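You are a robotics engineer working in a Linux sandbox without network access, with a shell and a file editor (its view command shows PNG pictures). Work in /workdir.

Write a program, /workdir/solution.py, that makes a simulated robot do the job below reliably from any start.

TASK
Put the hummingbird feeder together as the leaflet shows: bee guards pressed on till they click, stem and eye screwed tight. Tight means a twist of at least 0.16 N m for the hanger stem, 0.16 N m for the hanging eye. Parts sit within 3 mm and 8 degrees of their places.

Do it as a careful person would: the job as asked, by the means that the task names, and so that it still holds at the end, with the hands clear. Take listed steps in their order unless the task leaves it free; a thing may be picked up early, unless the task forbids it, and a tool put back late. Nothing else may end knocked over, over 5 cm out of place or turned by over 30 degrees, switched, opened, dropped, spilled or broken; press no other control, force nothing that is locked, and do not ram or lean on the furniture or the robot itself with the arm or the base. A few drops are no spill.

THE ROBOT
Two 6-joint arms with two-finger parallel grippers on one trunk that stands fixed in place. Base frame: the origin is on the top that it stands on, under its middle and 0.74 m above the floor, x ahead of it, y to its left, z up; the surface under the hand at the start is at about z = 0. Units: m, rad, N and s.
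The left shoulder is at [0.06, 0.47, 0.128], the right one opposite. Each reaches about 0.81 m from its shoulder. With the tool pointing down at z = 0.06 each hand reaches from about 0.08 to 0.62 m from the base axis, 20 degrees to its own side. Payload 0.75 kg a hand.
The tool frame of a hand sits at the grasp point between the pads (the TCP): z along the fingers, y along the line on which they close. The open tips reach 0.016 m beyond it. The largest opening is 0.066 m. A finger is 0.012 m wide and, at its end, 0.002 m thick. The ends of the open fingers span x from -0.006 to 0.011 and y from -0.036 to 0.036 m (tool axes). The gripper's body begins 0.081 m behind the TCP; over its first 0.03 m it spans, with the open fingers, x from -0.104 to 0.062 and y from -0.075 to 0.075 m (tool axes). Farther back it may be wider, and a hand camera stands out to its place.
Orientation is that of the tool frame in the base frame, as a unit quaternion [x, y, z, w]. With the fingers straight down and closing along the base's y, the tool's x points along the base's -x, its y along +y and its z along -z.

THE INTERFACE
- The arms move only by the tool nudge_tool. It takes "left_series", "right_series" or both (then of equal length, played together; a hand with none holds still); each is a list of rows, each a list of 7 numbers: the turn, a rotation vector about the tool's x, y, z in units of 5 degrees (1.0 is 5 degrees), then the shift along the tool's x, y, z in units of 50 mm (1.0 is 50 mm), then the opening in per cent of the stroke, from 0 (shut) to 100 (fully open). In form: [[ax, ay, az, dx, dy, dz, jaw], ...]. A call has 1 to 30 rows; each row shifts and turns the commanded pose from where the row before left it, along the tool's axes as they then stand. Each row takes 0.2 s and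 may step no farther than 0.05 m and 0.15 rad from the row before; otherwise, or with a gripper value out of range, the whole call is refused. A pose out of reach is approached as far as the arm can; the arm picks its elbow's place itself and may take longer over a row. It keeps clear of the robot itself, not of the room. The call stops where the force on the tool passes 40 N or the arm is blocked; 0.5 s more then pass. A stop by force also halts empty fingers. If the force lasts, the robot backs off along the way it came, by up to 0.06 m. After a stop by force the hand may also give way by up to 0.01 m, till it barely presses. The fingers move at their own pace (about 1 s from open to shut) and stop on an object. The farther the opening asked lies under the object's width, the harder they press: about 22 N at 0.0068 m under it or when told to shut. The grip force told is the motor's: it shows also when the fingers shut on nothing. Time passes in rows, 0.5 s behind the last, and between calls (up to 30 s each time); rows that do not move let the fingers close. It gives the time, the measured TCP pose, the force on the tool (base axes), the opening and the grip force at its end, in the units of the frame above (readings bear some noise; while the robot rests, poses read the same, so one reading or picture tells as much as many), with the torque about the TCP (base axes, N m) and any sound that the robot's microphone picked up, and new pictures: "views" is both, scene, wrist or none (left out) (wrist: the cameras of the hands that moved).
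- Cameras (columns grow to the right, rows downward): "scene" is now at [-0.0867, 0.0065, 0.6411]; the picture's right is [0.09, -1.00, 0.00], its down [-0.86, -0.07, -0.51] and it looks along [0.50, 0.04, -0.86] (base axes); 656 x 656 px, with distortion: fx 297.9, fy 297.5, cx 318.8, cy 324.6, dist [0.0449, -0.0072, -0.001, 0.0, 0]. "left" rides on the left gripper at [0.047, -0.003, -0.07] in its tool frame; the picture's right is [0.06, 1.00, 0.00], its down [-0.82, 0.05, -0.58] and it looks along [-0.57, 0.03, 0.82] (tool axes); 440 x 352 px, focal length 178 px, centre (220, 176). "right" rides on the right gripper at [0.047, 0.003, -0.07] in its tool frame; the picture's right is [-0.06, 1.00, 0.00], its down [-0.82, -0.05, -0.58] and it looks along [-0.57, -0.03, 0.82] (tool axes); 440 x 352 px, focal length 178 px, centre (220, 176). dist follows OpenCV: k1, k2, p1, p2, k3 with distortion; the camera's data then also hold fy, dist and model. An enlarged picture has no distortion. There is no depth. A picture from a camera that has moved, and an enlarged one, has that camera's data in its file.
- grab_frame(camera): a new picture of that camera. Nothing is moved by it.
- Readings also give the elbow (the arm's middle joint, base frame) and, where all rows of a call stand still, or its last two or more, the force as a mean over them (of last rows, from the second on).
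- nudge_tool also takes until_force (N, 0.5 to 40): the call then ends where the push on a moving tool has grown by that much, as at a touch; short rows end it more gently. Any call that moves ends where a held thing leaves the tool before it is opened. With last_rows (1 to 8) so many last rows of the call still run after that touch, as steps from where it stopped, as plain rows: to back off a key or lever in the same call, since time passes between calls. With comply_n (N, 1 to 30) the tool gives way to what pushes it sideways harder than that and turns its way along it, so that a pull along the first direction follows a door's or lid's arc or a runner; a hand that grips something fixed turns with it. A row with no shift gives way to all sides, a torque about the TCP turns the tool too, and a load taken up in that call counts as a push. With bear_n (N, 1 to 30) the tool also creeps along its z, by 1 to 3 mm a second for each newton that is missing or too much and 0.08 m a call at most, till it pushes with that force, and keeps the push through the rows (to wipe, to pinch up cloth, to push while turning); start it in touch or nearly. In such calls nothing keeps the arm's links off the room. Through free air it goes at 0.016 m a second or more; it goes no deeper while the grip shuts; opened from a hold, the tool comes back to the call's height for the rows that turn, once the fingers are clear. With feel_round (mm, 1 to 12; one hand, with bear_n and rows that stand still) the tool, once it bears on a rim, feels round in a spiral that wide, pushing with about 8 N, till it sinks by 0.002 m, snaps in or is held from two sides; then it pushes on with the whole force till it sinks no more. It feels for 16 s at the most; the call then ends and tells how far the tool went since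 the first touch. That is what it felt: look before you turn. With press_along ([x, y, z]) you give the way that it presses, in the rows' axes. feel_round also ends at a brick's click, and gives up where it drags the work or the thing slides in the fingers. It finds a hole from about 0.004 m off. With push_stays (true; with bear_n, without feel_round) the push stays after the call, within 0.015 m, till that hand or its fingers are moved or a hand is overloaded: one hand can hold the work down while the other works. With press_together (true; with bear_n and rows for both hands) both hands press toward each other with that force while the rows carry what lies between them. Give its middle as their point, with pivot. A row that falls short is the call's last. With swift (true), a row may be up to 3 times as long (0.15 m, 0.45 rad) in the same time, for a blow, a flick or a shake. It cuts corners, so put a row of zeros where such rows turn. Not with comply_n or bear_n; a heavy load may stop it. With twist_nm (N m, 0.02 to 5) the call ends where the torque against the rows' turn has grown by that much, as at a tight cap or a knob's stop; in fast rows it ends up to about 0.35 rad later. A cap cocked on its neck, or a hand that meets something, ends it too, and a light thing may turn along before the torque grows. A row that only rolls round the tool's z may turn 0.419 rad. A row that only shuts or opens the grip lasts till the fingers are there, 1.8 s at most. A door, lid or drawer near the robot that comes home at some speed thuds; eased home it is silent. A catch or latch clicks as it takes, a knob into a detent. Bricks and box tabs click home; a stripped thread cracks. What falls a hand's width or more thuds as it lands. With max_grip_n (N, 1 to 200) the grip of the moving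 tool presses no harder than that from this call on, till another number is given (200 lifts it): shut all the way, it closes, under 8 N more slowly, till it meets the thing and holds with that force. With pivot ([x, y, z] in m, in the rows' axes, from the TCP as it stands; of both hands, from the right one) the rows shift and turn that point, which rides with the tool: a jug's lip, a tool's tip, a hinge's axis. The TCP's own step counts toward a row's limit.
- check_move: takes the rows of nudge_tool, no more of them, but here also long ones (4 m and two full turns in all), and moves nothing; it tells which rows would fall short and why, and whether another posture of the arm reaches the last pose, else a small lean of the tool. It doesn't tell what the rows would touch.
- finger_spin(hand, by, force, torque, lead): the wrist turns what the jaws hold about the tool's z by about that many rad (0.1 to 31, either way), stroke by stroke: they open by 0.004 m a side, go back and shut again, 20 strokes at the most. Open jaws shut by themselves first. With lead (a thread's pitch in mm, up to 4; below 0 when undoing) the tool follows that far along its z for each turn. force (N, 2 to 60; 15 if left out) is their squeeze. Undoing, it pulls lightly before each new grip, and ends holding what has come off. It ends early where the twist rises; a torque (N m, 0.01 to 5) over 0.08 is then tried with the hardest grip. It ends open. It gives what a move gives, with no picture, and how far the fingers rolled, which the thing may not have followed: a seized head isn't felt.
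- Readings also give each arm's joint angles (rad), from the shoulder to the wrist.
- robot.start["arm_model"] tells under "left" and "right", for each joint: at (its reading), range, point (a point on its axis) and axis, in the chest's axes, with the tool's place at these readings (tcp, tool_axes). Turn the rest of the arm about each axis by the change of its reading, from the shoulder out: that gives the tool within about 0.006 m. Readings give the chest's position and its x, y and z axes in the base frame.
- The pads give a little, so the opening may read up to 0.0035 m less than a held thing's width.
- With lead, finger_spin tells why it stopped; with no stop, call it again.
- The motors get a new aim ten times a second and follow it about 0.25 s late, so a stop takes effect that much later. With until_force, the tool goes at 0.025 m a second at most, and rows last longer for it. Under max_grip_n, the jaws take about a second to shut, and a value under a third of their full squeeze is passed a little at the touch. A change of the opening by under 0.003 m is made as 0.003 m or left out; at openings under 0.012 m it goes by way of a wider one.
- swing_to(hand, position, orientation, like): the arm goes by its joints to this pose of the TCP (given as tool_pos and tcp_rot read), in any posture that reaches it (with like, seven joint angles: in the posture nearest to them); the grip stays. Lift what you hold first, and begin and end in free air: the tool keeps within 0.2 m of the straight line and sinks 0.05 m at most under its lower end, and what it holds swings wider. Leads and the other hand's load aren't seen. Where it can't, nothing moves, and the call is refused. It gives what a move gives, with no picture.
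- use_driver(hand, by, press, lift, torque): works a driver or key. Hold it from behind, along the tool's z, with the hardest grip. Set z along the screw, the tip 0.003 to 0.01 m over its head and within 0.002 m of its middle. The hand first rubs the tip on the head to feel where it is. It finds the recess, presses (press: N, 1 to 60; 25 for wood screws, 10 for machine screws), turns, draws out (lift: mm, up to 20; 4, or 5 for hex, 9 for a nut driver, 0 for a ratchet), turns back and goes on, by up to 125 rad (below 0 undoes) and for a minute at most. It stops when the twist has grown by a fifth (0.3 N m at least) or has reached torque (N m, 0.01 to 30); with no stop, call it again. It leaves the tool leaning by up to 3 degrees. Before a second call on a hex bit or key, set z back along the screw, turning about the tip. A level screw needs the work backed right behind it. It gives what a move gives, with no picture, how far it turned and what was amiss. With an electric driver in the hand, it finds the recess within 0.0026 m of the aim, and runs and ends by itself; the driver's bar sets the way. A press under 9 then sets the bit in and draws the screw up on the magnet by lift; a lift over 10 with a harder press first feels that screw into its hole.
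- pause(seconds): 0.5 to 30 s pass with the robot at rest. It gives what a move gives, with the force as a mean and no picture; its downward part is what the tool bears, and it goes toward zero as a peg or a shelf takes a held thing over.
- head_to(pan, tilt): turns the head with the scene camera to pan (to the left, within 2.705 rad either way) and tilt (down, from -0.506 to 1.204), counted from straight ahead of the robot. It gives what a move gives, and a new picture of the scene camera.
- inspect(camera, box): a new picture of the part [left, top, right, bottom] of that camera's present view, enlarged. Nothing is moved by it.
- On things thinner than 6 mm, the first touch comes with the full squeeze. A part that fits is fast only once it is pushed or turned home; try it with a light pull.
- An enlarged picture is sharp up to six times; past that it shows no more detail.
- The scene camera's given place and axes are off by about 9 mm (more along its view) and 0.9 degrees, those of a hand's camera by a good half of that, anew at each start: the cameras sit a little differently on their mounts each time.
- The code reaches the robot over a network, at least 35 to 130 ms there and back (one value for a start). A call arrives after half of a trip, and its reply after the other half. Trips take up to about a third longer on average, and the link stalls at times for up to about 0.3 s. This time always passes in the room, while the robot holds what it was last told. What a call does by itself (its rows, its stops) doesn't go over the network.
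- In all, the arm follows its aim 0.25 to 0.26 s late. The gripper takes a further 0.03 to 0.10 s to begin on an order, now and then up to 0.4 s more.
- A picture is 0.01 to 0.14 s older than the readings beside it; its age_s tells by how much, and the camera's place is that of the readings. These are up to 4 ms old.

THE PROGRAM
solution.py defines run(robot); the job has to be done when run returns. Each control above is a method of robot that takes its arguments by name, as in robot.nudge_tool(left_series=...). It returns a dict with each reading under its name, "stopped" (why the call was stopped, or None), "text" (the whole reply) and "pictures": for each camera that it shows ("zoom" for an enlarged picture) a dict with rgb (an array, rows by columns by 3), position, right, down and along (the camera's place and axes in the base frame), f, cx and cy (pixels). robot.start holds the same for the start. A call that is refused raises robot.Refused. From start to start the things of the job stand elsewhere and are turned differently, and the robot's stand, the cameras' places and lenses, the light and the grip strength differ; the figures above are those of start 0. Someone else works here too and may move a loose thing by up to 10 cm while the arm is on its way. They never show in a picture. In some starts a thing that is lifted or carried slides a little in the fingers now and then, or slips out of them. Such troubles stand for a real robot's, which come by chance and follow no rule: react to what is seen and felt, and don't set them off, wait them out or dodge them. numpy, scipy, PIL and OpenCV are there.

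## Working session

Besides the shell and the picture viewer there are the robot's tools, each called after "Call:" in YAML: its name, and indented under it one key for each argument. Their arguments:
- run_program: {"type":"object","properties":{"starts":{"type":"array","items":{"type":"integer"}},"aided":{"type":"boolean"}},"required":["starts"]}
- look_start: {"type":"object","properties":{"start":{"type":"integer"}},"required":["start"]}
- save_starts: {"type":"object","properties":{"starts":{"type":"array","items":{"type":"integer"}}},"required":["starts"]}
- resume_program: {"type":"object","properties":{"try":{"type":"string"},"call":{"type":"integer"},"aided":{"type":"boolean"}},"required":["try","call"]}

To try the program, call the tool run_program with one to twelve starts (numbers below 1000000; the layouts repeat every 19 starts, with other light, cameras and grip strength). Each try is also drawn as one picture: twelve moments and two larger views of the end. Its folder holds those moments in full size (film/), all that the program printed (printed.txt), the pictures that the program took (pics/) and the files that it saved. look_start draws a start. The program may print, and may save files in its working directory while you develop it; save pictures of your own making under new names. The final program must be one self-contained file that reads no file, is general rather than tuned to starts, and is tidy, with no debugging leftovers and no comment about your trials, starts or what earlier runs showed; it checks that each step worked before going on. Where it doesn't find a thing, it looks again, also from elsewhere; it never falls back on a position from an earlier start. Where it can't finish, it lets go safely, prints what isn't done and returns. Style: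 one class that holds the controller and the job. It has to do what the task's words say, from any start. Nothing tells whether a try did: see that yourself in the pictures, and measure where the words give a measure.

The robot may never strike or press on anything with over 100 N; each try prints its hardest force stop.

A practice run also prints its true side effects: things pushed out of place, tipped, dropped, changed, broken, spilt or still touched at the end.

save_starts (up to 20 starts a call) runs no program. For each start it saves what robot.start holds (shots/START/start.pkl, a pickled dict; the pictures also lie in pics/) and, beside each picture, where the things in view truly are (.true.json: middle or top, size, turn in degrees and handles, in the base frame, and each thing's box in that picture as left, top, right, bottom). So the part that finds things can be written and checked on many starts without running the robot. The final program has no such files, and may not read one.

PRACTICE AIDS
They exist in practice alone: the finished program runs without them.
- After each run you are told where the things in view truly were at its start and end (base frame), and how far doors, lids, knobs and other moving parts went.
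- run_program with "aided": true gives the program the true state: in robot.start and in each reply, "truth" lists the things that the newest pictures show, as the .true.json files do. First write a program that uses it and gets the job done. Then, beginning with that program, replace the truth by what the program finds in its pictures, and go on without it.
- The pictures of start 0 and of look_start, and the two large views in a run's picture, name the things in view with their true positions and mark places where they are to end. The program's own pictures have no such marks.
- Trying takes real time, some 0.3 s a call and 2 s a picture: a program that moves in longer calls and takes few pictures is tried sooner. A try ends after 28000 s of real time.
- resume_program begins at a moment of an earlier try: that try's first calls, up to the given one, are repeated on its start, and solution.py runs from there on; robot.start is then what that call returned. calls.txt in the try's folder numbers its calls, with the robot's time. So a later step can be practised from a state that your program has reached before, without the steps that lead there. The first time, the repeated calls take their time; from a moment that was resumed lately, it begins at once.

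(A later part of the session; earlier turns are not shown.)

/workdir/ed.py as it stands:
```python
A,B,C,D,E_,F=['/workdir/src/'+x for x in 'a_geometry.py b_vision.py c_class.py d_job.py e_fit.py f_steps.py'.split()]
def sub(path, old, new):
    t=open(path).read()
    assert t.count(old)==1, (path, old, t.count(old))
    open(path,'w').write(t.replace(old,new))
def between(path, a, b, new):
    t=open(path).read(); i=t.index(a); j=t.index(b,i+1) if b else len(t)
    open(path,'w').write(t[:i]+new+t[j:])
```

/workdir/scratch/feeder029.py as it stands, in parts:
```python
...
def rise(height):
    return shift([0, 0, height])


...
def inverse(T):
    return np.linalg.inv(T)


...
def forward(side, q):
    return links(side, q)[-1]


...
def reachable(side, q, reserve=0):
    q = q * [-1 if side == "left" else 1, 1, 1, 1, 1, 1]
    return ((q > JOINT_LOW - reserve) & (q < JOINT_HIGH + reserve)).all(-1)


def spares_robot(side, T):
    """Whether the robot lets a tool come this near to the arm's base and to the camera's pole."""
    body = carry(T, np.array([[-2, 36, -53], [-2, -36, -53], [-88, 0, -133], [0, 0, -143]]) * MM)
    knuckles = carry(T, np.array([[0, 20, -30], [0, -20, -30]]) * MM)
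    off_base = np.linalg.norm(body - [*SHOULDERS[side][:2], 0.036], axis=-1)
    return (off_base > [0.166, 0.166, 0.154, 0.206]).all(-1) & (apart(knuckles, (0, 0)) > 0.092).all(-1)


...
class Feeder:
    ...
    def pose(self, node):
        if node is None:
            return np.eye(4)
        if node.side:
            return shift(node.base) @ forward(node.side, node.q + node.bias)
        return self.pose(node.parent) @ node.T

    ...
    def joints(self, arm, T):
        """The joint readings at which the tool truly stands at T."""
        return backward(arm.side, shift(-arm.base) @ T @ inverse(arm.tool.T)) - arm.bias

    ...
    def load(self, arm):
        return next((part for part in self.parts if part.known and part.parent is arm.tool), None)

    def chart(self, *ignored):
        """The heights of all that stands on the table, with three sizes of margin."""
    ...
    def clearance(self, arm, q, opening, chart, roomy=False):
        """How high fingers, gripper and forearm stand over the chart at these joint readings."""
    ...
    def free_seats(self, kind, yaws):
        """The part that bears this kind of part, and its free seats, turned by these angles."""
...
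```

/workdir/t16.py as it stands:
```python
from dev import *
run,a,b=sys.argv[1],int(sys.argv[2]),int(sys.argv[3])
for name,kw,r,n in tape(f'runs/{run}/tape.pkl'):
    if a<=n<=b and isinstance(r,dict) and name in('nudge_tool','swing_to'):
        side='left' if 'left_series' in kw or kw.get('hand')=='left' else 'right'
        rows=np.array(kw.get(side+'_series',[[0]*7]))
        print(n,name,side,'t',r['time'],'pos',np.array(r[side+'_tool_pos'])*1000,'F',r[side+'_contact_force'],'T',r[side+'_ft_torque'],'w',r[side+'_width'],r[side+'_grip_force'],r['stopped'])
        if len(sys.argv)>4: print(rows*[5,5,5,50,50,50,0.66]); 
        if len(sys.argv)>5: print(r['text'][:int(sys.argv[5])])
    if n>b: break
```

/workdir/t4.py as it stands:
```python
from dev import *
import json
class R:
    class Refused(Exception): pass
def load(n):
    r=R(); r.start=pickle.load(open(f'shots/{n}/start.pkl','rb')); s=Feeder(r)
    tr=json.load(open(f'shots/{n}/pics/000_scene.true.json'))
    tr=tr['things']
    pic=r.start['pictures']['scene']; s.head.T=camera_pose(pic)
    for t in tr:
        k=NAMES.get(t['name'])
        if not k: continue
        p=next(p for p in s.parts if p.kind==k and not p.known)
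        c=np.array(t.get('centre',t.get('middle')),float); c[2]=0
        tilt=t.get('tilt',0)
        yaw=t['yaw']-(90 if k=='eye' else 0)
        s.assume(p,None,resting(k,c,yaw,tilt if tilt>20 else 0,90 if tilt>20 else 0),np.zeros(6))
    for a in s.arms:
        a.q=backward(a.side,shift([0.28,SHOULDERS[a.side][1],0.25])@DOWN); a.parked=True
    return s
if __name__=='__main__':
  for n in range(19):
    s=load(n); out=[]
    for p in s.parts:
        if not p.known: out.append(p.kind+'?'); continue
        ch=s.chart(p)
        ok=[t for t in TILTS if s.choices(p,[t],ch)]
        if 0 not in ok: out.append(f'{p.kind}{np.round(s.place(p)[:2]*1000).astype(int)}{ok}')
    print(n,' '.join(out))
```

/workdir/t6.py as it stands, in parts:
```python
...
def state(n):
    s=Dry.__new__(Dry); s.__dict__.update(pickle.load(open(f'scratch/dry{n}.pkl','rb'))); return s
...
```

```bash
cd /workdir && cat src/f_steps.py && cat dev.py && cat t26.py && cat t23.py && cat t25.py
```

```text
    # ------------------------------------------------------------ the job

    def withdraw(self, arm):
        """Draws the tool a little up and then back along its fingers, or else on up, into the clear."""
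        here, chart, paths = rise(0.012) @ self.pose(arm.tool), self.chart(), []
        least = self.present_clearance(arm, arm.width, chart)
        for way in (-here[:3, 2], [0, 0, 1]):
            path = self.joints(arm, shift(np.outer(np.arange(17) * 0.01, way)) @ here)
            safe = reachable(arm.side, path, RESERVE) & self.is_clear(arm, path, arm.width, chart, False, least)
            paths.append(path[np.logical_and.accumulate(safe)])
            free = np.flatnonzero(self.is_clear(arm, paths[-1][2:], arm.width, chart, True))
            if len(free):
                return self.drive(arm, path[:free[0] + 3], pace=0.6)
        self.drive(arm, np.vstack([arm.q, max(paths, key=len)[:5]]), pace=0.6)

    def free_hand(self, arm):
        """Leaves what a hand holds where it is safe, and brings the hand into the clear."""
        part = self.load(arm)
        if part and part.fitted:
            self.leave_on_seat(arm, part)
        elif part:
            self.withdraw(arm)
            tilts = sorted(KINDS[part.kind].grips, key=lambda tilt: abs(tilt * DEG - lean(self.pose(part))))
            rests = (self.berth(arm, part, part.T, self.free_spots(part), tilt, self.chart()) for tilt in tilts)
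            rest = next((rest for rest in rests if rest is not None), None)
            require(rest is not None, f"there is no place for the {part.kind}")
            self.put_down(arm, part, rest)
        else:
            self.let_go(arm, arm.width + 12 * MM)
        self.withdraw(arm)

    def attempt(self, action, *arguments):
        """Does a step; after a setback it frees the hands, looks over the table and tries another way."""
        for self.setbacks in range(TRIES):
            try:
                if self.setbacks:
                    self.free_hands()
                    self.survey()
                return action(*arguments)
            except Exception as trouble:
                print("Setback:", trouble)
        raise RuntimeError("too many setbacks")

    def free_hands(self):
        for arm in sorted(self.arms, key=lambda arm: arm.opening == 0):
            if not arm.parked:
                self.free_hand(arm)

    def in_the_way(self, part):
        """Whether a part lies on the work place, or would be shut in between that and the camera's pole."""
        need = 0.19 if part is self.cover else WORK_ROOM + max(part.shape.radius - 0.018, 0)
        place = self.place(part)
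        if part.kind in ("moat", "eye"):
            return off_work_place(place) < need or apart(place, (0.06, 0)) < 0.1
        return apart(place, WORK_PLACE) < need or apart(place, (0.06, 0)) < 0.07

    def set_dish(self):
        """Stands the dish on the work place, with room round it."""
        for _ in self.parts:
            blocking = [part for part in self.loose_parts() if part is not self.dish and self.in_the_way(part)]
            if not any(self.relay(part) for part in blocking):
                break
        require(not blocking, "the work place can't be cleared")
        if apart(self.place(self.dish), WORK_PLACE) > 12 * MM:
            require(self.relay(self.dish, (WORK_PLACE[None], np.zeros(1))), "the dish can't be moved")
        self.dish.secure = True

    def next_kind(self):
        return next((part.kind for part in self.parts[1:] if not part.secure), None)

    def advance(self):
        """Puts the next part on the feeder and makes it fast."""
        kind = self.next_kind()
        place = TOP_PLACE if kind in ("moat", "eye") else WORK_PLACE
        if kind == "cover":
            self.set_dish()
        elif kind and self.setbacks % 3 == 2:  # perhaps the work is easier from another side
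            self.slide_feeder([place], -130 * DEG)
        elif kind and apart(self.place(self.cover), place) > 14 * MM:
            self.slide_feeder([place])
        if kind and not any(part.fitted and not part.secure for part in self.parts):
            arm = self.fetch(kind)
            self.fit(arm, self.load(arm))
        for part in self.parts:
            if part.fitted and not part.secure:
                self.screw_tight(part) if KINDS[part.kind].threaded else self.press_home(part)

    def build(self):
        try:
            for arm in self.arms:
                self.take_command(arm)
            self.attempt(self.survey)
            for arm in self.arms[::-1]:
                self.attempt(self.calibrate, arm)
            self.assemble()
        except Exception as trouble:
            print("Giving up:", trouble)
        self.finish()

    def assemble(self):
        """Works through the leaflet's steps until a last look shows every part in its place."""
        for _ in range(2 * len(self.parts)):
            if self.next_kind():
                self.attempt(self.advance)
            else:
                self.attempt(self.survey)
                if not self.next_kind():
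                    return

    def finish(self):
        for _ in range(3):
            try:
                self.free_hands()
                for arm in self.arms:
                    self.park(arm)
                break
            except Exception as trouble:
                print("Setback:", trouble)
        missing = [part.kind for part in self.parts if not part.secure]
        print("Not done: " + ", ".join(missing) if missing else "The feeder is put together.")


def run(robot):
    Feeder(robot).build()
import sys,os,pickle,time,traceback,numpy as np,cv2
sys.path.insert(0,'/workdir')
import feeder as F
from feeder import *
np.set_printoptions(precision=2,suppress=True,linewidth=200)
cv2.setNumThreads(1)
NAMES={'feeder dish':'dish','feeder cover':'cover','feeder flower':'flower','ant moat':'moat','bee guard':'guard','hanger stem':'stem','hanging eye':'eye'}
OUT=[None]
def say(*a):
    if OUT[0] is None: OUT[0]=open('dev.txt','w')
    print(*a,file=OUT[0],flush=True)
class Tap:
    def __init__(s,robot,n=0):
        s.r=robot; s.start=robot.start; s.Refused=robot.Refused; s.n=n; s.last=dict(robot.start)
        s.f=open('tape.pkl','wb'); pickle.dump(('start',{},dict(robot.start),n),s.f)
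    def __getattr__(s,name):
        def call(**kw):
            s.n+=1
            try: r=getattr(s.r,name)(**kw)
            except s.Refused as e:
                pickle.dump((name,kw,str(e),s.n),s.f); say(s.n,'REFUSED',name,e); raise
            pickle.dump((name,kw,dict(r),s.n),s.f); s.f.flush(); s.last.update(r); s.reply=r
            return r
        return call
def tape(path):
    with open(path,'rb') as f:
        while True:
            try: yield pickle.load(f)
            except EOFError: return
class End(BaseException): pass
class Replay:
    class Refused(Exception): pass
    def __init__(s,folder,n=0):
        s.it=tape(folder+'/tape.pkl'); _,_,s.start,s.n=next(s.it); s.last=dict(s.start)
        while s.n<n:
            _,_,r,s.n=next(s.it)
            if isinstance(r,dict): s.last.update(r)
    def __getattr__(s,name):
        def call(**kw):
            try: nm,k,r,s.n=next(s.it)
            except StopIteration: raise End('tape over')
            if nm!=name: raise End(f'diverged at {s.n}: {name} vs {nm}')
            if isinstance(r,str): raise s.Refused(r)
            s.last.update(r); s.reply=r; return r
        return call
def overlay(f,view,part,T0=None,scale=2):
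    im=cv2.resize(np.clip(view.image,0,255).astype(np.uint8),None,fx=scale,fy=scale,interpolation=cv2.INTER_CUBIC) if not hasattr(view,'drawn') else view.drawn
    hid=f.hidden(view,part)
    for T,c in ((T0,(255,0,255)),(f.relation(part,view.camera)[0],(0,0,255))):
        if T is None: continue
        _,at,n,_=outline(view,part.shape,T,hid)
        for p in (at+0.5)*scale-0.5: cv2.circle(im,tuple(np.round(p*8).astype(int)),5,c,-1,cv2.LINE_AA,3)
    if len(at):
        off,ok=find_edges(view,at,n,part.shape.colour,2.5)
        for p in ((at+n*off[:,None])[ok]+0.5)*scale-0.5: cv2.circle(im,tuple(np.round(p*8).astype(int)),4,(0,255,0),-1,cv2.LINE_AA,3)
    view.drawn=im; return im
LASTFIT=[None]
_fit=F.fit_outline
def fit_(*a): LASTFIT[0]=r=_fit(*a); return r
F.fit_outline=fit_
class Dev(Feeder):
    DRAW=None; VERB=1
    def tag(s): return f'[{s.robot.n} {s.robot.last.get("time",0):.0f}s]'
    def nm(s,p): return p.kind+str([x.columns for x in s.parts].index(p.columns))
    def true(s,part):
        T=[t for t in s.robot.last.get('truth',[]) if NAMES.get(t['name'])==part.kind]
        if not T: return None
        return min(T,key=lambda t:np.linalg.norm(t['centre']-s.place(part)))
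    def observe(s,view,part,*a,**k):
        T0=s.relation(part,view.camera)[0]; LASTFIT[0]=None
        r=super().observe(view,part,*a,**k); f=LASTFIT[0]
        T1,J=s.relation(part,view.camera); d=gap(T0,T1); t=s.true(part)
        if r is not None or s.VERB>1:
            say(s.tag(),'  obs',view.camera.name,'z%.1f'%(view.f/view.camera.f),s.nm(part),r,'share %.2f/%d'%(f.share,f.total) if f else '','d',d[:3]*1000,np.round(d[3:]/DEG,1),*(('err',np.round((s.place(part)-t['centre'])*1000,1),'tilt',t['tilt']) if t else ()))
        if s.DRAW and s.DRAW(s.robot.n,r): cv2.imwrite(f'/workdir/v/o{s.robot.n:04d}.png',overlay(s,view,part,T0)[...,::-1])
        return r
    def tint(s,view,part):
        r=super().tint(view,part)
        if part.parent is not None or r is None or r<0.45: say(s.tag(),'  tint',view.camera.name,s.nm(part),part.fitted,r if r is None else round(float(r),2))
        return r
    def grip(s,arm,part,*a):
        try: return super().grip(arm,part,*a)
        finally: say(s.tag(),'  grip',s.nm(part),'w %.1f'%(arm.width*1000),'N',s.robot.last[arm.side+'_grip_force'])
    def follow(s,arm,goals):
        super().follow(arm,goals)
        e=(forward(arm.side,arm.q)-forward(arm.side,goals[-1]))[:3,3]*1000
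        if s.VERB>0: say(s.tag(),'  go',arm.side[0],len(goals),np.round(s.pose(arm.tool)[:3,3]*1000).astype(int),'e',np.round(e,1),'dq',np.round((arm.q-goals[-1])*1000).astype(int),'F',s.robot.last.get(arm.side+'_contact_force'))
    def enter(s,arm,part):
        n=s.robot.n; r=super().enter(arm,part)
        say(s.tag(),'enter',s.nm(part),r,'off',s.off_seat(part)[:3,3]*1000,'entry',KINDS[part.kind].entry,'calls',s.robot.n-n); return r
    def stroke(s,arm,p,end,stride,twist):
        q=arm.q[5]; r=super().stroke(arm,p,end,stride,twist)
        say(s.tag(),'roll %.2f -> %.2f of %.2f'%(q,arm.q[5],end),r[0],'along %.0f'%(r[1]/DEG),'twist',twist); return r
    def track_feeder(s,*a):
        b=s.cover.T; r=super().track_feeder(*a)
        say(s.tag(),'track %.1f %.1f'%(gap(b,s.cover.T)[5]/DEG,apart(b[:3,3],s.cover.T[:3,3])*1000),*[(k,t['centre'],t['yaw'],t['tilt']) for k in ('cover','stem','eye') for t in s.robot.last.get('truth',[]) if NAMES.get(t['name'])==k and t['centre'][2]>0.04]); return r
    def attempt(s,action,*a):
        s.save(action.__name__+' '+str(s.next_kind())); return super().attempt(action,*a)
    def free_hands(s):
        say(s.tag(),'FREE HANDS'); return super().free_hands()
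    def recognise(s,view,part):
        s.merits=[]
        try: return super().recognise(view,part)
        finally:
            t=s.true(part); say(s.tag(),'  recog',s.nm(part),' '.join(s.merits),'now',posture(part.kind,part.T),'true',t and t['tilt']); s.merits=None
    def measure(s,view,part,*a):
        f=super().measure(view,part,*a)
        if getattr(s,'merits',None) is not None: s.merits.append('%d:%s'%(posture(part.kind,part.T),f and '%.2f/%.0f'%(f.share,f.surprise)))
        return f
    def let_go(s,arm,*a):
        p=s.load(arm)
        if p: say(s.tag(),'let_go',s.nm(p),'at',s.pose(p)[:3,3]*1000,'lean %.1f'%(lean(s.pose(p))/DEG),'w',arm.width,'F',s.robot.last.get(arm.side+'_contact_force'))
        return super().let_go(arm,*a)
    def take_readings(s,r):
        extra={k:v for k,v in r.items() if not k.startswith(('left','right','chest','head')) and k not in('time','text','stopped','pictures','truth')}
        extra.pop('stops so far',0)
        if extra: say(s.tag(),'  EXTRA',extra)
        if 'out of reach' in r['text']: say(s.tag(),'  REACH',r['text'][-250:])
        return super().take_readings(r)
    def save(s,label=''):
        pickle.dump({k:v for k,v in s.__dict__.items() if k!='robot'},open(f'ck{s.robot.n}.pkl','wb')); say(s.tag(),'CHECKPOINT',label)
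def show(s,x):
    if isinstance(x,Record): return x.side if getattr(x,'side',None) else s.nm(x) if hasattr(x,'kind') else '.'
    if isinstance(x,np.ndarray) and x.shape==(4,4): return '%s/%.0f'%(np.round(x[:3,3]*1000).astype(int),lean(x)/DEG)
    if isinstance(x,dict): return '{..}'
    return str(x)[:60]
def trace(name):
    if not hasattr(Feeder,name): return
    def f(s,*a,**k):
        say(s.tag(),name,*[show(s,x) for x in a]); t=time.process_time()
        try: r=getattr(super(Dev,s),name)(*a,**k)
        except Exception as e:
            if not hasattr(e,'told'): e.told=1; say(s.tag(),name,'RAISED',repr(e),'' if type(e) is RuntimeError else traceback.format_exc())
            raise
        if r is not True and r is not None: say(s.tag(),name,'->',show(s,r),'w',[round(a.width*1000,1) for a in s.arms])
        return r
    setattr(Dev,name,f)
for n in 'advance take_stock survey calibrate pick relay put_down fetch set_dish fit screw_tight steady press_home slide_feeder withdraw finish'.split(): trace(n)
def make(robot,ck=None):
    if ck:
        s=Dev.__new__(Dev); s.__dict__.update(pickle.load(open(ck,'rb'))); n=int(os.path.basename(ck)[2:-4])
        s.robot=Tap(robot,n) if not isinstance(robot,Replay) else robot
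        return s
    return Dev(Tap(robot) if not isinstance(robot,Replay) else robot)
def calib(s):
    for a in s.arms:
        sd=np.sqrt(np.diag(s.P))*1000
        say(a.side,'bias',a.bias*1000,'sd',sd[a.columns][:6],'base',a.base*1000,'mount',a.camera.T[:3,3]*1000,'sd',sd[a.camera.columns][:3])

def rest(s):
    try: s.assemble()
    except Exception as e: print('Giving up',e)
    s.finish()

def begin(s):
    for a in s.arms: s.take_command(a)
    s.attempt(s.survey)
    for a in s.arms[::-1]: s.attempt(s.calibrate,a)
def drop(s,part,tilt,h):
    spots,costs=s.free_spots(part); chart=s.chart(part)
    for _,arm,grasp in s.choices(part,STAND_UP_TILTS,chart):
        r=s.berth(arm,part,inverse(grasp)@s.pose(part),(spots+[0,0,h],costs),tilt,chart)
        if r is None: continue
        s.pick(arm,part,grasp)
        s.travel(arm,rise(0.03)@r@inverse(part.T),s.chart()); s.glide(arm,r@inverse(part.T))
        s.assume(part,None,resting(part.kind,s.place(part)*[1,1,0],0),np.zeros(6)); at=s.place(part)
        s.let_go(arm,STROKE); s.withdraw(arm); s.forget(part); s.survey(); t=s.true(part)
        say(s.tag(),'DROPPED',part.kind,tilt,h,'at',at*1000,'->',t['centre'],t['tilt'],'seen',posture(part.kind,part.T))
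        return
    say('NO DROP',part.kind,tilt,h)
def scramble(s,plan):
    for kind,drops in plan.items():
        for part,(tilt,h) in zip([p for p in s.parts if p.kind==kind],drops):
            try: drop(s,part,tilt,h)
            except Exception as e:
                say('DROP FAILED',repr(e)); s.attempt(lambda:(s.free_hands(),s.survey()))
from t6 import *
for n in (106,107):
    s=state(n); arm=s.arms[1]; part=s.load(arm); print(part.T, lean(s.pose(part))/DEG, arm.base*1000, arm.bias*1000)
    spots,c=s.free_spots(part); print('spots',len(spots))
    in_hand=part.T; tilt=0
    spins = np.arange(-90, 270, 2)
    level = (turn(Y, tilt * DEG) @ turn(Z, spins * DEG) @ inverse(in_hand))[:, 2]
    spin = spins[(2 * abs(level[:, 1]) + level[:, 2]).argmin()]
    rests = resting(part.kind, np.zeros(3), np.arange(0, 360, 20), tilt, spin)
    rests = (shift(spots)[:, None] @ rests).reshape(-1, 4, 4); poses=rests@inverse(in_hand)
    q=s.joints(arm,poses); r=reachable(arm.side,q); print('reach',r.sum())
    cl=s.clearance(arm,q[r][:300],STROKE,s.chart()); print(np.round(cl.max(0)*1000,2), spares_robot(arm.side,poses[r]).mean())
    base,seats=s.free_seats('flower',np.arange(-18,342,72)*DEG); P=s.pose(base)@seats@inverse(part.T)
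    print(np.round(P[:,:3,3]*1000).astype(int)[::5], s.joints(arm,rise(0.0416)@P)[::5])
from t6 import *
for n in sys.argv[1].split(','):
    s=state(n); s.log=[]
    F.print=lambda *a: s.log.append('['+' '.join(map(str,a))+' @%s]'%s.next_kind())
    s.dumped=1; F.TRIES=int(sys.argv[2]); t=time.process_time()
    for a in s.arms: a.opening=a.width=max(a.width,0.04) if not s.load(a) else a.width
    s.free_hands(); s.survey(); rest(s); print(n,'%.0fs'%(time.process_time()-t),' '.join(s.log))
from dev import *
import glob,re
for run in sys.argv[1].split(','):
    run='runs/'+run
    L=open(run+'/dev.txt').read()
    for kind,base in (('stem','dish'),('eye','stem')):
        spans=[(int(m[1])-int(m[3]),int(m[1]),m[2]) for m in re.finditer(r'\[(\d+) \d+s\] enter %s\d+ (\w+) .*calls (\d+)'%kind,L)]
        out={sp:[] for sp in spans}
        for name,kw,r,n in tape(run+'/tape.pkl'):
            for sp in spans:
                if sp[0]<n<=sp[1] and name=='nudge_tool':
                    rows=kw.get('left_series') or kw.get('right_series')
                    T={NAMES.get(t['name']):t for t in r['truth']}
                    if len(rows)==4 and sum(x[5] for x in rows)>0.1 and kind in T and base in T:
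                        d=(np.array(T[kind]['centre'])-T[base]['centre'])*1000
                        out[sp].append('(%d,%d z%d t%d)'%(*np.round(d[:2]),round(T[kind]['centre'][2]*1000),T[kind]['tilt']))
        for sp in spans: print(run[5:],kind,sp[1],sp[2],' '.join(out[sp]))
```

```bash
cd /workdir && cat t6.py && cat t22.py && grep -n "RAISED" runs/029_*/dev.txt | cut -c1-170
```

```text
"""Planning only: a perfect robot."""
from t4 import *
import t4
class Dry(Feeder):
    def send(s,arm,aims,**o):
        arm.aim=aims[-1]; s.stopped='torque' if 'twist_nm' in o else ''
        if abs(aims[-1][5]-arm.q[5])>0.1: arm.q=np.r_[arm.q[:5],aims[-1][5]]
        if not s.load(arm): arm.width=min(arm.opening,STROKE)
    def follow(s,arm,goals):
        goals=np.array(goals); 
        ok=reachable(arm.side,goals,RESERVE)&spares_robot(arm.side,forward(arm.side,goals))
        if not ok.all(): s.log.append('!limit'+str([f.name for f in traceback.extract_stack()[-5:-1]])+str(np.round(goals[~ok][0],2)))
        arm.q=goals[-1]; s.send(arm,[arm.q])
    def take_command(s,arm): pass
    def picture(s,*a,**k): return None
    def observe(s,*a,**k): return True
    def track_feeder(s,*a): return 0
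    def looks_seated(s,*a): return True
    def survey(s):
        for a in s.arms: s.park(a)
    def look_around(s,a): pass
    def push(s,arm,f): s.sounds.append('snap')
    def grip(s,arm,part,grasp,width):
        s.glide(arm,grasp); s.attach(part,arm.tool); arm.width=width; arm.opening=0
    def put_down(s,arm,part,rest):
        s.log.append(f'{part.kind}{arm.side[0]}'+('_%d'%round(lean(rest)/DEG) if lean(rest)>0.1 else '')); super().put_down(arm,part,rest)
    def stroke(s,arm,part,end,stride,twist):
        arm.q=np.r_[arm.q[:5],end]; arm.aim=arm.q; s.leave_on_seat(arm,part)
        if s.n>=19: s.cover.T=shift(np.r_[s.dice.normal(0,0.007,2),0])@s.cover.T@turn(Z,s.dice.normal(0,0.3))
        return True,0
    def recognise(s,*a): pass
    def slide_feeder(s,*p): s.log.append('slide'); super().slide_feeder(*p)
    def close_up(s,*a,**k): return None
    def forget(s,part): s.assume(part,None,resting(part.kind,s.place(part)*[1,1,0],0),np.zeros(6))
    def steady(s,h,a):
        r=super().steady(h,a); s.log.append('rolls%.1f'%(r[-1]-r[0])); return r
    def free_hands(s):
        if s.setbacks==1 and not getattr(s,'dumped',0): s.dumped=1; pickle.dump(s.__dict__|{'robot':None},open(f'scratch/dry{s.n}.pkl','wb'))
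        super().free_hands()
    def travel(s,arm,T,chart):
        s.last_travel=(arm,T,chart); super().travel(arm,T,chart)
def state(n):
    s=Dry.__new__(Dry); s.__dict__.update(pickle.load(open(f'scratch/dry{n}.pkl','rb'))); return s
t4.Feeder=Dry
import builtins
for n in map(int,sys.argv[1].split(',')) if __name__=='__main__' else ():
    s=t4.load(n%19); s.log=[]; s.n=n; t=time.process_time()
    tr=[t for t in json.load(open(f'shots/{n%19}/pics/000_scene.true.json'))['things'] if t['name'] not in NAMES] or [{'centre':[0.66,-0.19,0],'yaw':-88}]
    L=shift(np.r_[tr[0]['centre'][:2],0])@turn(Z,(tr[0]['yaw']+90)*DEG); P=carry(inverse(L),np.concatenate([MAP_PLACES,MAP_PLACES[...,:1]*0],-1))
    s.fixed_heights=np.maximum(s.fixed_heights,np.where((P[...,0]>-0.1)&(abs(P[...,1])<0.225),np.minimum(0.02+4.5*(P[...,0]+0.1),0.3),0).astype(np.float32))
    rng=np.random.default_rng(n)
    for p in s.parts:
        if not p.known: s.assume(p,None,resting(p.kind,np.array([0.3,-0.3,0]),0.0),np.zeros(6)); s.log.append('?')
    if n>=19:
        for p in rng.choice(s.parts,4,replace=False):
            for _ in range(30):
                a=rng.uniform(0,6.3); T=shift(rng.uniform(0.04,0.1)*np.array([np.cos(a),np.sin(a),0]))@shift(p.T[:3,3])@turn(Z,rng.uniform(-1,1))@shift(-p.T[:3,3])@p.T
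                if (look_up(s.chart(p).wide,carry(T,s.bulk(p).points))<0.0065).all(): p.T=T; break
    F.print=lambda *a: s.log.append('['+' '.join(map(str,a))+' @%s]'%s.next_kind()) if 'together' not in a[0] else None
    F.TRIES=2; s.build()
    print(n,'%.0fs'%(time.process_time()-t),' '.join(s.log),flush=True)
"""replay a run up to a call and dump the state at the first setback after it:  RUN call name"""
import sys,importlib.util
if len(sys.argv)>4:
    sp=importlib.util.spec_from_file_location('feeder',sys.argv[4]); m=importlib.util.module_from_spec(sp); sys.modules['feeder']=m; sp.loader.exec_module(m)
from dev import *
import dev,glob
dev.OUT[0]=open('/dev/null','w')
run,at=sys.argv[1],int(sys.argv[2])
n=max(k for k in (int(os.path.basename(p)[2:-4]) for p in glob.glob(f'runs/{run}/ck*.pkl')) if k<=at)
r=Replay('runs/'+run,n); s=make(r,f'runs/{run}/ck{n}.pkl'); Dev.save=lambda *a:None
def free_hands(s):
    if s.robot.n>=at:
        pickle.dump(s.__dict__|{'robot':None,'log':[],'n':0},open(f'scratch/dry{sys.argv[3]}.pkl','wb')); raise End(f'dumped at {s.robot.n}')
    Feeder.free_hands(s)
Dev.free_hands=free_hands
try: s.assemble()
except End as e: print(e)
runs/029_start10/dev.txt:277:[164 283s] fit RAISED RuntimeError("this arm can't bring the flower to its place") 
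runs/029_start21/dev.txt:169:[104 177s] pick RAISED RuntimeError('the cover has slipped out of the fingers') 
runs/029_start21/dev.txt:500:[344 509s] pick RAISED RuntimeError('the stem has slipped out of the fingers') 
runs/029_start27/dev.txt:126:[65 117s] pick RAISED RuntimeError("the cover isn't as it was seen") 
runs/029_start27/dev.txt:268:[157 245s] fit RAISED RuntimeError("this arm can't bring the flower to its place") 
runs/029_start30/dev.txt:354:[229 324s] pick RAISED RuntimeError("the guard isn't as it was seen") 
runs/029_start30/dev.txt:715:[490 721s] pick RAISED RuntimeError("the hand hasn't got to its aim") 
runs/029_start33/dev.txt:103:[50 99s] pick RAISED RuntimeError("the flower isn't as it was seen") 
runs/029_start33/dev.txt:139:[81 149s] pick RAISED RuntimeError('the moat has slipped out of the fingers') 
runs/029_start33/dev.txt:519:[360 536s] fit RAISED RuntimeError('the guard has slipped out of the fingers') 
runs/029_start34/dev.txt:442:[282 440s] pick RAISED RuntimeError("the guard isn't as it was seen") 
runs/029_start37/dev.txt:614:[432 596s] fit RAISED RuntimeError("the stem doesn't go on") 
runs/029_start37/dev.txt:805:[537 733s] fit RAISED RuntimeError("the stem doesn't go on") 
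runs/029_start37/dev.txt:1003:[647 891s] fit RAISED RuntimeError("the stem doesn't go on") 
runs/029_start37/dev.txt:1256:[859 1138s] screw_tight RAISED RuntimeError("the stem doesn't get tight") 
runs/029_start39/dev.txt:294:[185 291s] pick RAISED RuntimeError("the flower isn't as it was seen") 
runs/029_start42/dev.txt:164:[87 167s] pick RAISED RuntimeError("the dish isn't as it was seen") 
runs/029_start43/dev.txt:209:[110 183s] pick RAISED RuntimeError("the hand hasn't got to its aim") 
runs/029_start43/dev.txt:410:[252 384s] fit RAISED RuntimeError("this arm can't bring the flower to its place") 
runs/029_start43/dev.txt:468:[272 414s] fit RAISED RuntimeError("this arm can't bring the flower to its place") 
```

```bash
cd /workdir && python3 t26.py && python3 t16.py 029_start43 108 108 1 900
```

```text
[[-0.81  0.59 -0.    0.  ]
 [ 0.59  0.81 -0.01 -0.  ]
 [-0.   -0.01 -1.    0.02]
 [ 0.    0.    0.    1.  ]] 0.6483649314230393 [-7.42 -1.86 -2.67] [  5.62  -1.97 -10.14  23.97 -56.89 -47.79]
spots 230
reach 1096
[ -0.61  69.99 184.45] 1.0
[[264  56  49]
 [320  15  49]] [[ 1.19  0.89  0.62 -0.03  1.71  0.62]
 [ 1.06  0.8   0.79 -0.02  1.63  1.75]]
[[-0.31 -0.95  0.    0.  ]
 [-0.95  0.31  0.01 -0.  ]
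 [-0.01 -0.   -1.    0.02]
 [ 0.    0.    0.    1.  ]] 0.4778531989374649 [ 9.27 -0.25  0.59] [-13.31  -4.83   4.38  69.5    3.16   9.52]
spots 275
reach 1915
[ -0.08  70.59 186.  ] 1.0
[[226  47  50]] [[ 1.29  0.72  0.93 -0.07  1.49 -1.84]]
108 swing_to left t 181.4 pos [288.7 -17.9  34.9] F [1.2, -1.0, -0.9] T [0.04, -0.03, 0.01] w 0.05 0.0 None
[[0. 0. 0. 0. 0. 0. 0.]]
time: 181.4
left_tool_pos: [0.2887, -0.0179, 0.0349]
left_tcp_rot: [0.933, -0.161, 0.321, 0.017]
left_contact_force: [1.2, -1.0, -0.9]
left_ft_torque: [0.04, -0.03, 0.01]
left_width: 0.05
left_grip_force: 0.0
left_joint angles: [1.337, 0.585, 0.0, 1.518, -0.785, 0.885, -1.681]
left_elbow: [0.1098, 0.2609, 0.345]
right_tool_pos: [0.2857, -0.465, 0.252]
right_tcp_rot: [-0.001, 1.0, -0.022, 0.002]
right_contact_force: [-0.5, 0.4, 0.2]
right_ft_torque: [0.01, -0.04, -0.02]
right_width: 0.0389
right_grip_force: 0.2
right_joint angles: [0.061, -0.438, 0.0, 1.922, -0.045, 1.658, 0.056]
right_elbow: [-0.0128, -0.475, 0.425]
chest position: [-0.0, 0.0001, 0.1281]
chest axes: [[1.0, 0.0, 0.0], [0.0, 1.0, 0.0], [0.0, 0.0, 1.0]]
head pan, tilt: [0.002, 1.049]
```

```bash
cd /workdir && python3 t16.py 029_start43 104 110 0; python3 t16.py 029_start43 107 107 1 1500 | tail -25; sed -n 195,210p runs/029_start43/dev.txt | cut -c1-330
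```

```text
104 swing_to left t 178.1 pos [286.9 -17.2  43. ] F [-0.2, -1.4, -0.3] T [0.05, -0.05, 0.05] w 0.05 0.0 None
[[0. 0. 0. 0. 0. 0. 0.]]
105 nudge_tool left t 179.0 pos [288.8 -16.6  35.2] F [0.6, -0.1, 0.7] T [0.04, 0.01, 0.01] w 0.05 0.1 None
[[ 0.94 -0.17  0.57 -9.   -2.06 10.32 50.5 ]
 [ 0.31  0.55  0.74 -7.58  1.9   7.43 50.5 ]
 [ 0.51  0.52  0.48 -5.89 -0.18  8.93 50.5 ]
 [ 0.24  0.24  0.22 -2.76 -0.02  4.1  50.5 ]
 [ 0.   -0.   -0.   -0.    0.   -0.   50.5 ]]
106 swing_to left t 179.8 pos [288.6 -16.7  35. ] F [0.0, -1.2, -0.4] T [0.03, -0.02, 0.01] w 0.05 0.1 None
[[0. 0. 0. 0. 0. 0. 0.]]
107 nudge_tool left t 180.6 pos [288.9 -17.1  35.3] F [-0.1, 0.4, 0.8] T [0.05, 0.0, 0.02] w 0.05 0.0 None
[[  0.55  -0.13   1.05 -11.33   0.71   9.05  50.5 ]
 [  0.7    0.5    0.82  -6.99  -0.24   9.79  50.5 ]
 [  0.32   0.23   0.38  -3.27  -0.01   4.49  50.5 ]
 [ -0.    -0.     0.     0.     0.     0.    50.5 ]]
108 swing_to left t 181.4 pos [288.7 -17.9  34.9] F [1.2, -1.0, -0.9] T [0.04, -0.03, 0.01] w 0.05 0.0 None
[[0. 0. 0. 0. 0. 0. 0.]]
109 nudge_tool left t 182.1 pos [288.9 -18.1  35.1] F [0.1, -1.4, -0.2] T [0.02, 0.01, 0.04] w 0.05 0.0 None
[[  0.55  -0.14   1.22 -11.36   1.02   9.23  50.5 ]
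 [  0.77   0.48   0.97  -7.19  -0.87   9.64  50.5 ]
 [  0.35   0.22   0.45  -3.36  -0.28   4.42  50.5 ]
 [  0.     0.    -0.     0.     0.     0.    50.5 ]]
110 swing_to left t 182.9 pos [288.8 -18.2  35. ] F [-0.4, -1.6, -0.5] T [0.04, -0.03, 0.01] w 0.05 0.1 None
[[0. 0. 0. 0. 0. 0. 0.]]
 [  0.7    0.5    0.82  -6.99  -0.24   9.79  50.5 ]
 [  0.32   0.23   0.38  -3.27  -0.01   4.49  50.5 ]
 [ -0.    -0.     0.     0.     0.     0.    50.5 ]]
time: 180.6
left_tool_pos: [0.2889, -0.0171, 0.0353]
left_tcp_rot: [0.933, -0.16, 0.321, 0.016]
left_contact_force: [-0.1, 0.4, 0.8]
left_ft_torque: [0.05, 0.0, 0.02]
left_width: 0.05
left_grip_force: 0.0
left_joint angles: [1.337, 0.585, 0.0, 1.518, -0.785, 0.887, -1.679]
left_elbow: [0.1098, 0.2609, 0.345]
left hand out of reach, approached as far as the arm can: row 1 (row 1: the arm would meet the robot's body; short by 0.005 m and 0.0 rad)
right_tool_pos: [0.2857, -0.4649, 0.2519]
right_tcp_rot: [-0.001, 1.0, -0.022, 0.002]
right_contact_force: [0.8, 0.4, -0.2]
right_ft_torque: [0.01, -0.04, -0.03]
right_width: 0.0389
right_grip_force: 0.0
right_joint angles: [0.061, -0.438, 0.0, 1.922, -0.045, 1.658, 0.056]
right_elbow: [-0.0128, -0.475, 0.425]
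left joints allow a turn about the tool's z of: [1.222, -4.712]
chest position: [-0.0, 0.0001, 0.1281]
chest axes: [[1.0, 0.0, 0.0], [0.0, 1.0, 0.0], [0.0, 0.0, 1.0]]
head pan, tilt: [0.002, 1.049]
right_elbow: [-0.0128, -0.475, 0.425]
left joints allow a turn about the tool's z of: [1.222, -4.712]
chest position: [-0.0, 0.0001, 0.1281]
chest axes: [[1.0, 0.0, 0.0], [0.0, 1.0, 0.0], [0.0, 0.0, 1.0]]
head pan, tilt: [0.002, 1.049]
[108 181s]   go l 3 [267 -42  38] e [-1.5 -3.1 22.8] dq [  6 -46 -14 -60  13  44] F [1.2, -1.0, -0.9]
[109 182s]   REACH 1.658, 0.056]
right_elbow: [-0.0129, -0.474, 0.4249]
left joints allow a turn about the tool's z of: [1.222, -4.712]
chest position: [-0.0, 0.0001, 0.1281]
chest axes: [[1.0, 0.0, 0.0], [0.0, 1.0, 0.0], [0.0, 0.0, 1.0]]
head pan, tilt: [0.002, 1.049]
[110 183s]   go l 3 [267 -42  38] e [-1.4 -3.4 22.9] dq [  5 -46 -13 -57  11  41] F [-0.4, -1.6, -0.5]
[110 183s]   grip eye14 w 50.0 N 0.1
[110 183s] pick RAISED RuntimeError("the hand hasn't got to its aim") 
[110 183s] FREE HANDS
```

```bash
cd /workdir && cat > t27.py <<'E'
from t6 import *
for n in (106,107):
    s=state(n); arm=s.arms[1]; part=s.load(arm); chart=s.chart()
    base,seats=s.free_seats('flower',np.arange(-18,342,72)*DEG); P=s.pose(base)@seats@inverse(part.T)
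    print(np.round(part.T[:3,3]*1000,1), arm.width)
    for lift in (0,0.02,0.0416):
        q=s.joints(arm,rise(lift)@P); print(lift,reachable(arm.side,q).astype(int),spares_robot(arm.side,forward(arm.side,q)).astype(int)); print(np.round(s.clearance(arm,q,arm.width+PLAY,chart)*1000,1).T); print(np.round(q,2))
E
python3 t27.py; sed -n 262,277p runs/029_start10/dev.txt | cut -c1-200
```

```text
[ 1.3 -0.6 16.1] 0.0324
0 [1 1 1 0 1 1 1 1 1 0] [1 1 1 1 1 1 1 1 1 1]
[[ -0.5  -0.5  -4.   -0.5  -0.5  -0.5  -0.5  -0.5  -0.5  -0.5]
 [ 45.5  39.5  60.3  60.5  61.   45.5  39.5  55.   60.5  61. ]
 [150.4 150.5 150.5 150.5 150.4 149.1 149.1 149.6 149.9 149.6]]
[[ 1.19  0.89  0.76 -0.03  1.57  0.62]
 [ 1.19  0.87  0.79 -0.03  1.54 -0.63]
 [ 1.19  0.86  0.81 -0.02  1.53 -1.9 ]
 [ 1.18  0.87  0.8  -0.02  1.54  3.13]
 [ 1.18  0.88  0.77 -0.02  1.57  1.87]
 [ 1.06  0.81  0.9  -0.02  1.5   1.75]
 [ 1.07  0.82  0.9  -0.03  1.5   0.5 ]
 [ 1.07  0.8   0.92 -0.03  1.48 -0.75]
 [ 1.07  0.79  0.94 -0.02  1.47 -2.02]
 [ 1.06  0.8   0.93 -0.02  1.49  3.01]]
0.02 [1 1 1 0 1 1 1 1 1 0] [1 1 1 1 1 1 1 1 1 1]
[[ 19.5  19.5  16.   19.5  19.5  19.5  19.5  19.5  19.5  19.5]
 [ 65.5  59.5  80.3  80.5  81.   65.5  59.5  75.   80.5  81. ]
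 [170.3 170.3 170.4 170.3 164.9 167.  167.  167.4 167.7 167.5]]
[[ 1.19  0.88  0.7  -0.03  1.63  0.62]
 [ 1.19  0.87  0.74 -0.03  1.6  -0.63]
 [ 1.19  0.85  0.76 -0.02  1.59 -1.9 ]
 [ 1.18  0.86  0.75 -0.02  1.6   3.13]
 [ 1.18  0.88  0.71 -0.02  1.63  1.87]
 [ 1.06  0.8   0.85 -0.02  1.56  1.75]
 [ 1.07  0.8   0.85 -0.03  1.56  0.5 ]
 [ 1.07  0.79  0.88 -0.03  1.54 -0.75]
 [ 1.07  0.78  0.9  -0.02  1.53 -2.02]
 [ 1.06  0.79  0.88 -0.02  1.54  3.01]]
0.0416 [1 1 1 0 1 1 1 1 1 0] [1 1 1 1 1 1 1 1 1 1]
[[ 41.1  41.1  37.6  41.1  41.1  41.1  41.1  41.1  41.1  41.1]
 [ 87.1  81.1 101.9 102.1 102.6  87.1  81.1  96.6 102.1 102.6]
 [184.7 186.4 187.8 187.  181.5 186.3 186.2 186.7 187.  186.7]]
[[ 1.19  0.89  0.62 -0.03  1.71  0.62]
 [ 1.19  0.87  0.66 -0.03  1.68 -0.64]
 [ 1.19  0.85  0.69 -0.02  1.66 -1.9 ]
 [ 1.18  0.86  0.67 -0.02  1.68  3.13]
 [ 1.18  0.88  0.63 -0.02  1.7   1.87]
 [ 1.06  0.8   0.79 -0.02  1.63  1.75]
 [ 1.07  0.8   0.79 -0.03  1.63  0.5 ]
 [ 1.07  0.78  0.82 -0.03  1.6  -0.75]
 [ 1.07  0.77  0.84 -0.02  1.59 -2.02]
 [ 1.06  0.78  0.82 -0.02  1.61  3.01]]
[ 3.1 -0.3 16.7] 0.0325
0 [1 0 1 1 1] [1 1 1 1 1]
[[ -0.   -0.   -0.   -0.   -0. ]
 [ 46.2  61.5  61.1  55.6  40.4]
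 [151.5 153.  151.6 151.4 151.4]]
[[ 1.29  0.75  1.02 -0.07  1.37 -1.84]
 [ 1.29  0.73  1.05 -0.08  1.35 -3.1 ]
 [ 1.28  0.74  1.04 -0.07  1.36  1.92]
 [ 1.28  0.76  1.   -0.06  1.38  0.66]
 [ 1.29  0.76  0.99 -0.07  1.39 -0.59]]
0.02 [1 0 1 1 1] [1 1 1 1 1]
[[ 20.   20.   20.   20.   20. ]
 [ 66.2  81.5  81.1  75.6  60.4]
 [171.2 170.8 170.6 170.  169.8]]
[[ 1.29  0.73  0.98 -0.07  1.43 -1.84]
 [ 1.29  0.72  1.01 -0.08  1.41 -3.1 ]
 [ 1.28  0.72  1.   -0.07  1.41  1.92]
 [ 1.28  0.74  0.96 -0.06  1.43  0.66]
 [ 1.29  0.75  0.95 -0.07  1.44 -0.59]]
0.0416 [1 0 1 1 1] [1 1 1 1 1]
[[ 41.6  41.6  41.6  41.6  41.6]
 [ 87.8 103.1 102.7  97.2  82. ]
 [192.5 190.1 189.9 189.2 189.1]]
[[ 1.29  0.72  0.93 -0.07  1.49 -1.84]
 [ 1.29  0.7   0.96 -0.08  1.47 -3.1 ]
 [ 1.28  0.71  0.95 -0.07  1.47  1.92]
 [ 1.28  0.73  0.91 -0.06  1.5   0.66]
 [ 1.29  0.74  0.9  -0.07  1.51 -0.59]]
[157 275s]   go r 4 [295 -50  87] e [-1.3 -1.6 -2.7] dq [  0  -3  15   1 -10  -1] F [-0.1, 0.8, -1.4]
[158 275s]   tint right flower4 True 0.85
[158 275s] CHECKPOINT f flower
[158 275s] advance
[158 275s] fetch flower
[158 275s] pick right flower6 [ 224 -346   18]/180
[159 278s]   go r 11 [ 226 -348   58] e [ 1.1 -2.  -0.7] dq [ -9   0   3  -3  -4 -13] F [1.2, 1.1, 0.1]
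[160 278s]   obs right z3.4 flower6 True share 0.96/268 d [-0.81 -1.66  0.03] [-0.  -0.  -0.1] err [ 5.   1.7 -0.5] tilt 0
[160 278s]   recog flower6 0:0.96/1 0:0.96/1 now 0 true 0
[161 280s]   go r 5 [ 226 -348   17] e [ 0.5 -0.6 -1.3] dq [-1  5  1 -4 -5  2] F [1.0, 0.5, 0.9]
[162 281s]   grip flower6 w 32.4 N 33.3
[163 281s]   obs right z3.8 flower6 True share 1.00/254 d [ 0.74 -0.44 -0.02] [ 0.4 -0.3  0.6] err [ 4.7  2.2 -0.7] tilt 1
[164 283s]   go r 4 [ 223 -350   53] e [-1.5 -1.2 -2.7] dq [ 2  5  7 -3 -6  2] F [-0.2, 0.1, -2.0]
[164 283s] fetch -> right w [48.4, 32.4]
[164 283s] fit right flower6
[164 283s] fit RAISED RuntimeError("this arm can't bring the flower to its place") 
```

```bash
cd /workdir && ls -t | head -40 | tr '\n' ' '; echo; ls -t scratch | head -30 | tr '\n' ' '; echo; ls runs | tr '\n' ' '; grep -l "check_move" *.py scratch/*.py 2>/dev/null; grep -n "def robot_heights" -A16 src/*.py
```

```text
t27.py t26.py t25.py t24.py scratch runs __pycache__ solution.py o1.txt o2.txt t23.py t6.py feeder.py e1.py t22.py t21.py t20.py selfcol2.pkl t16.py t19.py t18.py t17.py dev.py ed.py t4.py src_old3 t15.py t14.py t13.py t9.py v t12.py t11.py lg.sh src t10.py t7.py t8.py dry.sh t5.py 
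dry107.pkl dry106.pkl feeder029.py dry105.pkl dry104.pkl dry103.pkl dry102.pkl dry101.pkl feeder027.py recog.pkl travel.pkl feeder025.py dry36.pkl dry22.pkl dry19.pkl dry15.pkl dry13.pkl feeder024.py dry24.pkl dry23.pkl dry29.pkl dry1.pkl dry18.pkl dry7.pkl dry17.pkl dry4.pkl dry16.pkl dry3.pkl dry0.pkl ck459.pkl 
002_start12 003_start12 004_start12 005_start12 006_start12 013_start12 013_start8 014_start12 015_start12 016_start12 017_start12 018_start12 019_start12 020_start12 021_start12 022_start12 022_start8 023_start12 024_start0 024_start1 024_start10 024_start12 024_start18 024_start3 024_start4 024_start5 025_start3 025_start4 026_start3 027_start10 027_start21 027_start25 027_start26 027_start27 027_start28 027_start30 027_start32 027_start33 027_start34 027_start35 027_start36 028_start12 029_start10 029_start21 029_start27 029_start28 029_start30 029_start33 029_start34 029_start37 029_start38 029_start39 029_start42 029_start43 src/b_vision.py:204:def robot_heights():
src/b_vision.py-205-    """The camera's pole and the bases of the arms."""
src/b_vision.py-206-    heights = np.zeros(MAP_PLACES.shape[:2], np.float32)
src/b_vision.py-207-    for radius, height in ((0.054, 0.015), (0.04, 0.05), (0.024, 1.0)):
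src/b_vision.py-208-        heights[apart(MAP_PLACES, (0, 0)) < radius] = height
src/b_vision.py-209-    for shoulder in SHOULDERS.values():
src/b_vision.py-210-        offset = MAP_PLACES - shoulder[:2]
src/b_vision.py-211-        heights[(offset[..., 0] < 0) & (abs(offset[..., 1]) < 0.06)] = 0.09
src/b_vision.py-212-        for radius, height in ((0.108, 0.025), (0.075, 0.08), (0.06, 0.19)):
src/b_vision.py-213-            heights = np.maximum(heights, np.float32(height) * (apart(MAP_PLACES, shoulder) < radius))
src/b_vision.py-214-    return heights
src/b_vision.py-215-
src/b_vision.py-216-
src/b_vision.py-217-def leaflet_heights(view, T):
src/b_vision.py-218-    """The leaflet, which leans back from a straight edge, and the wall behind it."""
src/b_vision.py-219-    places = np.concatenate([MAP_PLACES, np.zeros_like(MAP_PLACES[..., :1])], -1)
src/b_vision.py-220-    rgb = sample(view, project(view, carry(inverse(T), places)))
```

```bash
cd /workdir && cat t21.py; cat t20.py | head -30; cat e1.py | head -50
```

```text
from dev import *
import re
d=pickle.load(open('selfcol.pkl','rb'))[:550]+pickle.load(open('selfcol2.pkl','rb'))[:700]
T=np.array([x[1] for x in d]); q=np.array([x[0] for x in d])
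bad=np.array(['short' in t for _,_,t in d])
S=np.array(SHOULDERS['right'])
print('now FN',(spares_robot('right',T)&bad).sum(),'FP',(~spares_robot('right',T)&~bad).sum())
from scipy.optimize import differential_evolution
def dist(p,T=T):
    pts=np.array([[p[0],p[1],p[2]],[p[0],-p[1],p[2]],[p[3],0,p[4]],[p[5],0,p[6]]])*MM
    P=carry(T,pts); c=np.r_[S[:2],p[7]*MM]
    return (np.linalg.norm((P-c)*[1,1,p[10]],axis=-1)-np.array([0,0,p[8],p[9]])*MM).min(1)
def cost(p):
    D=dist(p); r=np.sort(D[bad])[-1]
    return (1/(1+np.exp((D[~bad]-r)/0.003))).sum()
for seed in range(3):
    R=differential_evolution(cost,[(-30,30),(0,80),(-120,0),(-120,0),(-160,-40),(0,80),(-160,-30),(-100,130),(-50,50),(-50,50),(0,1.2)],seed=seed,maxiter=150,popsize=15,polish=False)
    D=dist(R.x); r=D[bad].max(); print(R.x.round(1),round(r*1000,1),'FP',(D[~bad]<r).sum(),'with 5mm',(D[~bad]<r+0.005).sum())
from dev import *
import re,collections
d=pickle.load(open('selfcol2.pkl','rb'))
print(collections.Counter(re.sub(r'[-\d.]+','#',t.split('(')[-1])[:60] for _,_,t in d).most_common(8))
T=np.array([x[1] for x in d]); q=np.array([x[0] for x in d])
body=np.array(['short' in t for _,_,t in d])
sp=spares_robot('right',T)
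for nm,sl in(('base',slice(0,700)),('pole',slice(700,1200))):
    print(nm,'body',body[sl].sum(),'spared&body',(sp&body)[sl].sum(),'notspared&free',(~sp&~body)[sl].sum(),'n',len(T[sl]))
for lo in np.arange(1.2,2.3,0.05):
    m=(q[:,0]>lo)&(q[:,0]<=lo+0.05)&(np.arange(len(q))>=700)&sp
    print('%.2f'%lo,m.sum(),(m&body).sum())
for k in np.flatnonzero(sp&body&(np.arange(len(q))>=700))[:12]: print(k,T[k,:3,3]*1000,q[k],d[k][2][:170])
m=sp&(np.arange(len(q))>=700)
print(np.sort(q[m&~body,0])[-4:].round(4).tolist(),np.sort(q[m&body,0])[:4].round(4).tolist())
for k in np.flatnonzero(sp&body&(np.arange(len(q))<700))[:12]: print(k,T[k,:3,3]*1000,q[k],d[k][2][60:110])
from ed import *
sub(A,"JOINT_HIGH = np.array([1.315,","JOINT_HIGH = np.array([1.335,")
sub(A,"RESERVE = np.array([0.01,","RESERVE = np.array([0.008,")
between(A,"def spares_robot","def levers",'''def spares_robot(side, T):
    """Whether the robot lets a tool come this near to the arm's base and to the camera's pole."""
    body = carry(T, np.array([[-2, 36, -53], [-2, -36, -53], [-88, 0, -133], [0, 0, -143]]) * MM)
    knuckles = carry(T, np.array([[0, 20, -30], [0, -20, -30]]) * MM)
    off_base = np.linalg.norm(body - [*SHOULDERS[side][:2], 0.036], axis=-1)
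    return (off_base > [0.166, 0.166, 0.154, 0.206]).all(-1) & (apart(knuckles, (0, 0)) > 0.092).all(-1)


''')
sub(A,"across = 0 if KINDS[kind].threaded and not lies(kind, T) else -PAD_X  # a screw goes on the wrist's axis",
      "across = -MM if KINDS[kind].threaded and not lies(kind, T) else -PAD_X  # a screw goes by the wrist's axis")
sub(C,"TILTS = (0, 12, -12, 24, -24, 36, -36, 46, -46)","TILTS = (0, 12, -12, 24, -24, 36, -36, 46, -46, 50, -50)")
sub(C,"return None if tint is None else bool(tint > 0.4)",
      "return None if tint is None else bool(tint > (0.2 if KINDS[part.kind].threaded else 0.4))  # brass mirrors")
sub(C,"""            if part.fitted and self.looks_seated(view, part) is False:
""","""            if part.fitted and (part.kind == "flower" or not part.secure) and self.looks_seated(view, part) is False:
""")
sub(D,"""        self.settle(arm, grasp, 1.5 * MM, 1.5 * MM)
        self.confirm(arm, grasp, 5 * MM)""","""        self.settle(arm, grasp, (1 if KINDS[part.kind].threaded else 1.5) * MM, 1.5 * MM)
        self.confirm(arm, grasp, 5 * MM)""")
sub(D,"""        for goal in [goal for goal in (0, *topples) if goal < tilt - 45] + [tilt]:
""","""        raising = self.setbacks < 2 or self.dice.random() < 0.6
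        for goal in [goal for goal in (0, *topples) if raising and goal < tilt - 45] + [tilt]:
""")
between(D,"    def make_room","    def fetch",'''    def make_room(self, part):
        """Draws the feeder aside for as long as it takes to move a part that lies close by it."""
        here, there = self.place(self.cover), self.place(part)
        if not self.cover.fitted or apart(here, there) > 0.2:
            return False
        places = WORK_PLACE + np.concatenate([turn(Z, np.arange(12) * 30 * DEG)[:, :3, 0] * way for way in (0.05, 0.09)])
        others = [self.place(other) for other in self.loose_parts() if not other.fitted]
        free = [place for place in places if place[0] > 0.19 and apart(place, there) > apart(here, there) + 0.02
                and apart(place, others).min() > 0.1]
        self.slide_feeder(sorted(free, key=lambda place: -apart(place, there)))
        moved = self.relay(part)
        self.slide_feeder([here])
        return moved

''')
sub(E_,"""                part.secure = "snap" in self.sounds
""","""                self.push(arm, 0)
                part.secure = "snap" in self.sounds
""")
between(E_,"    def slide_feeder","    def press_home",'''    def slide_feeder(self, places, spin=0.0):
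        """Draws the feeder by its topmost part to the first of these places that is in reach, and turns it."""
        top = [part for part in self.parts if part.fitted and KINDS[part.kind].count == 1][-1]
        (poses, width), chart, lift = grasps(top.kind, self.pose(top)), self.chart(top), self.lift_for(top)
```

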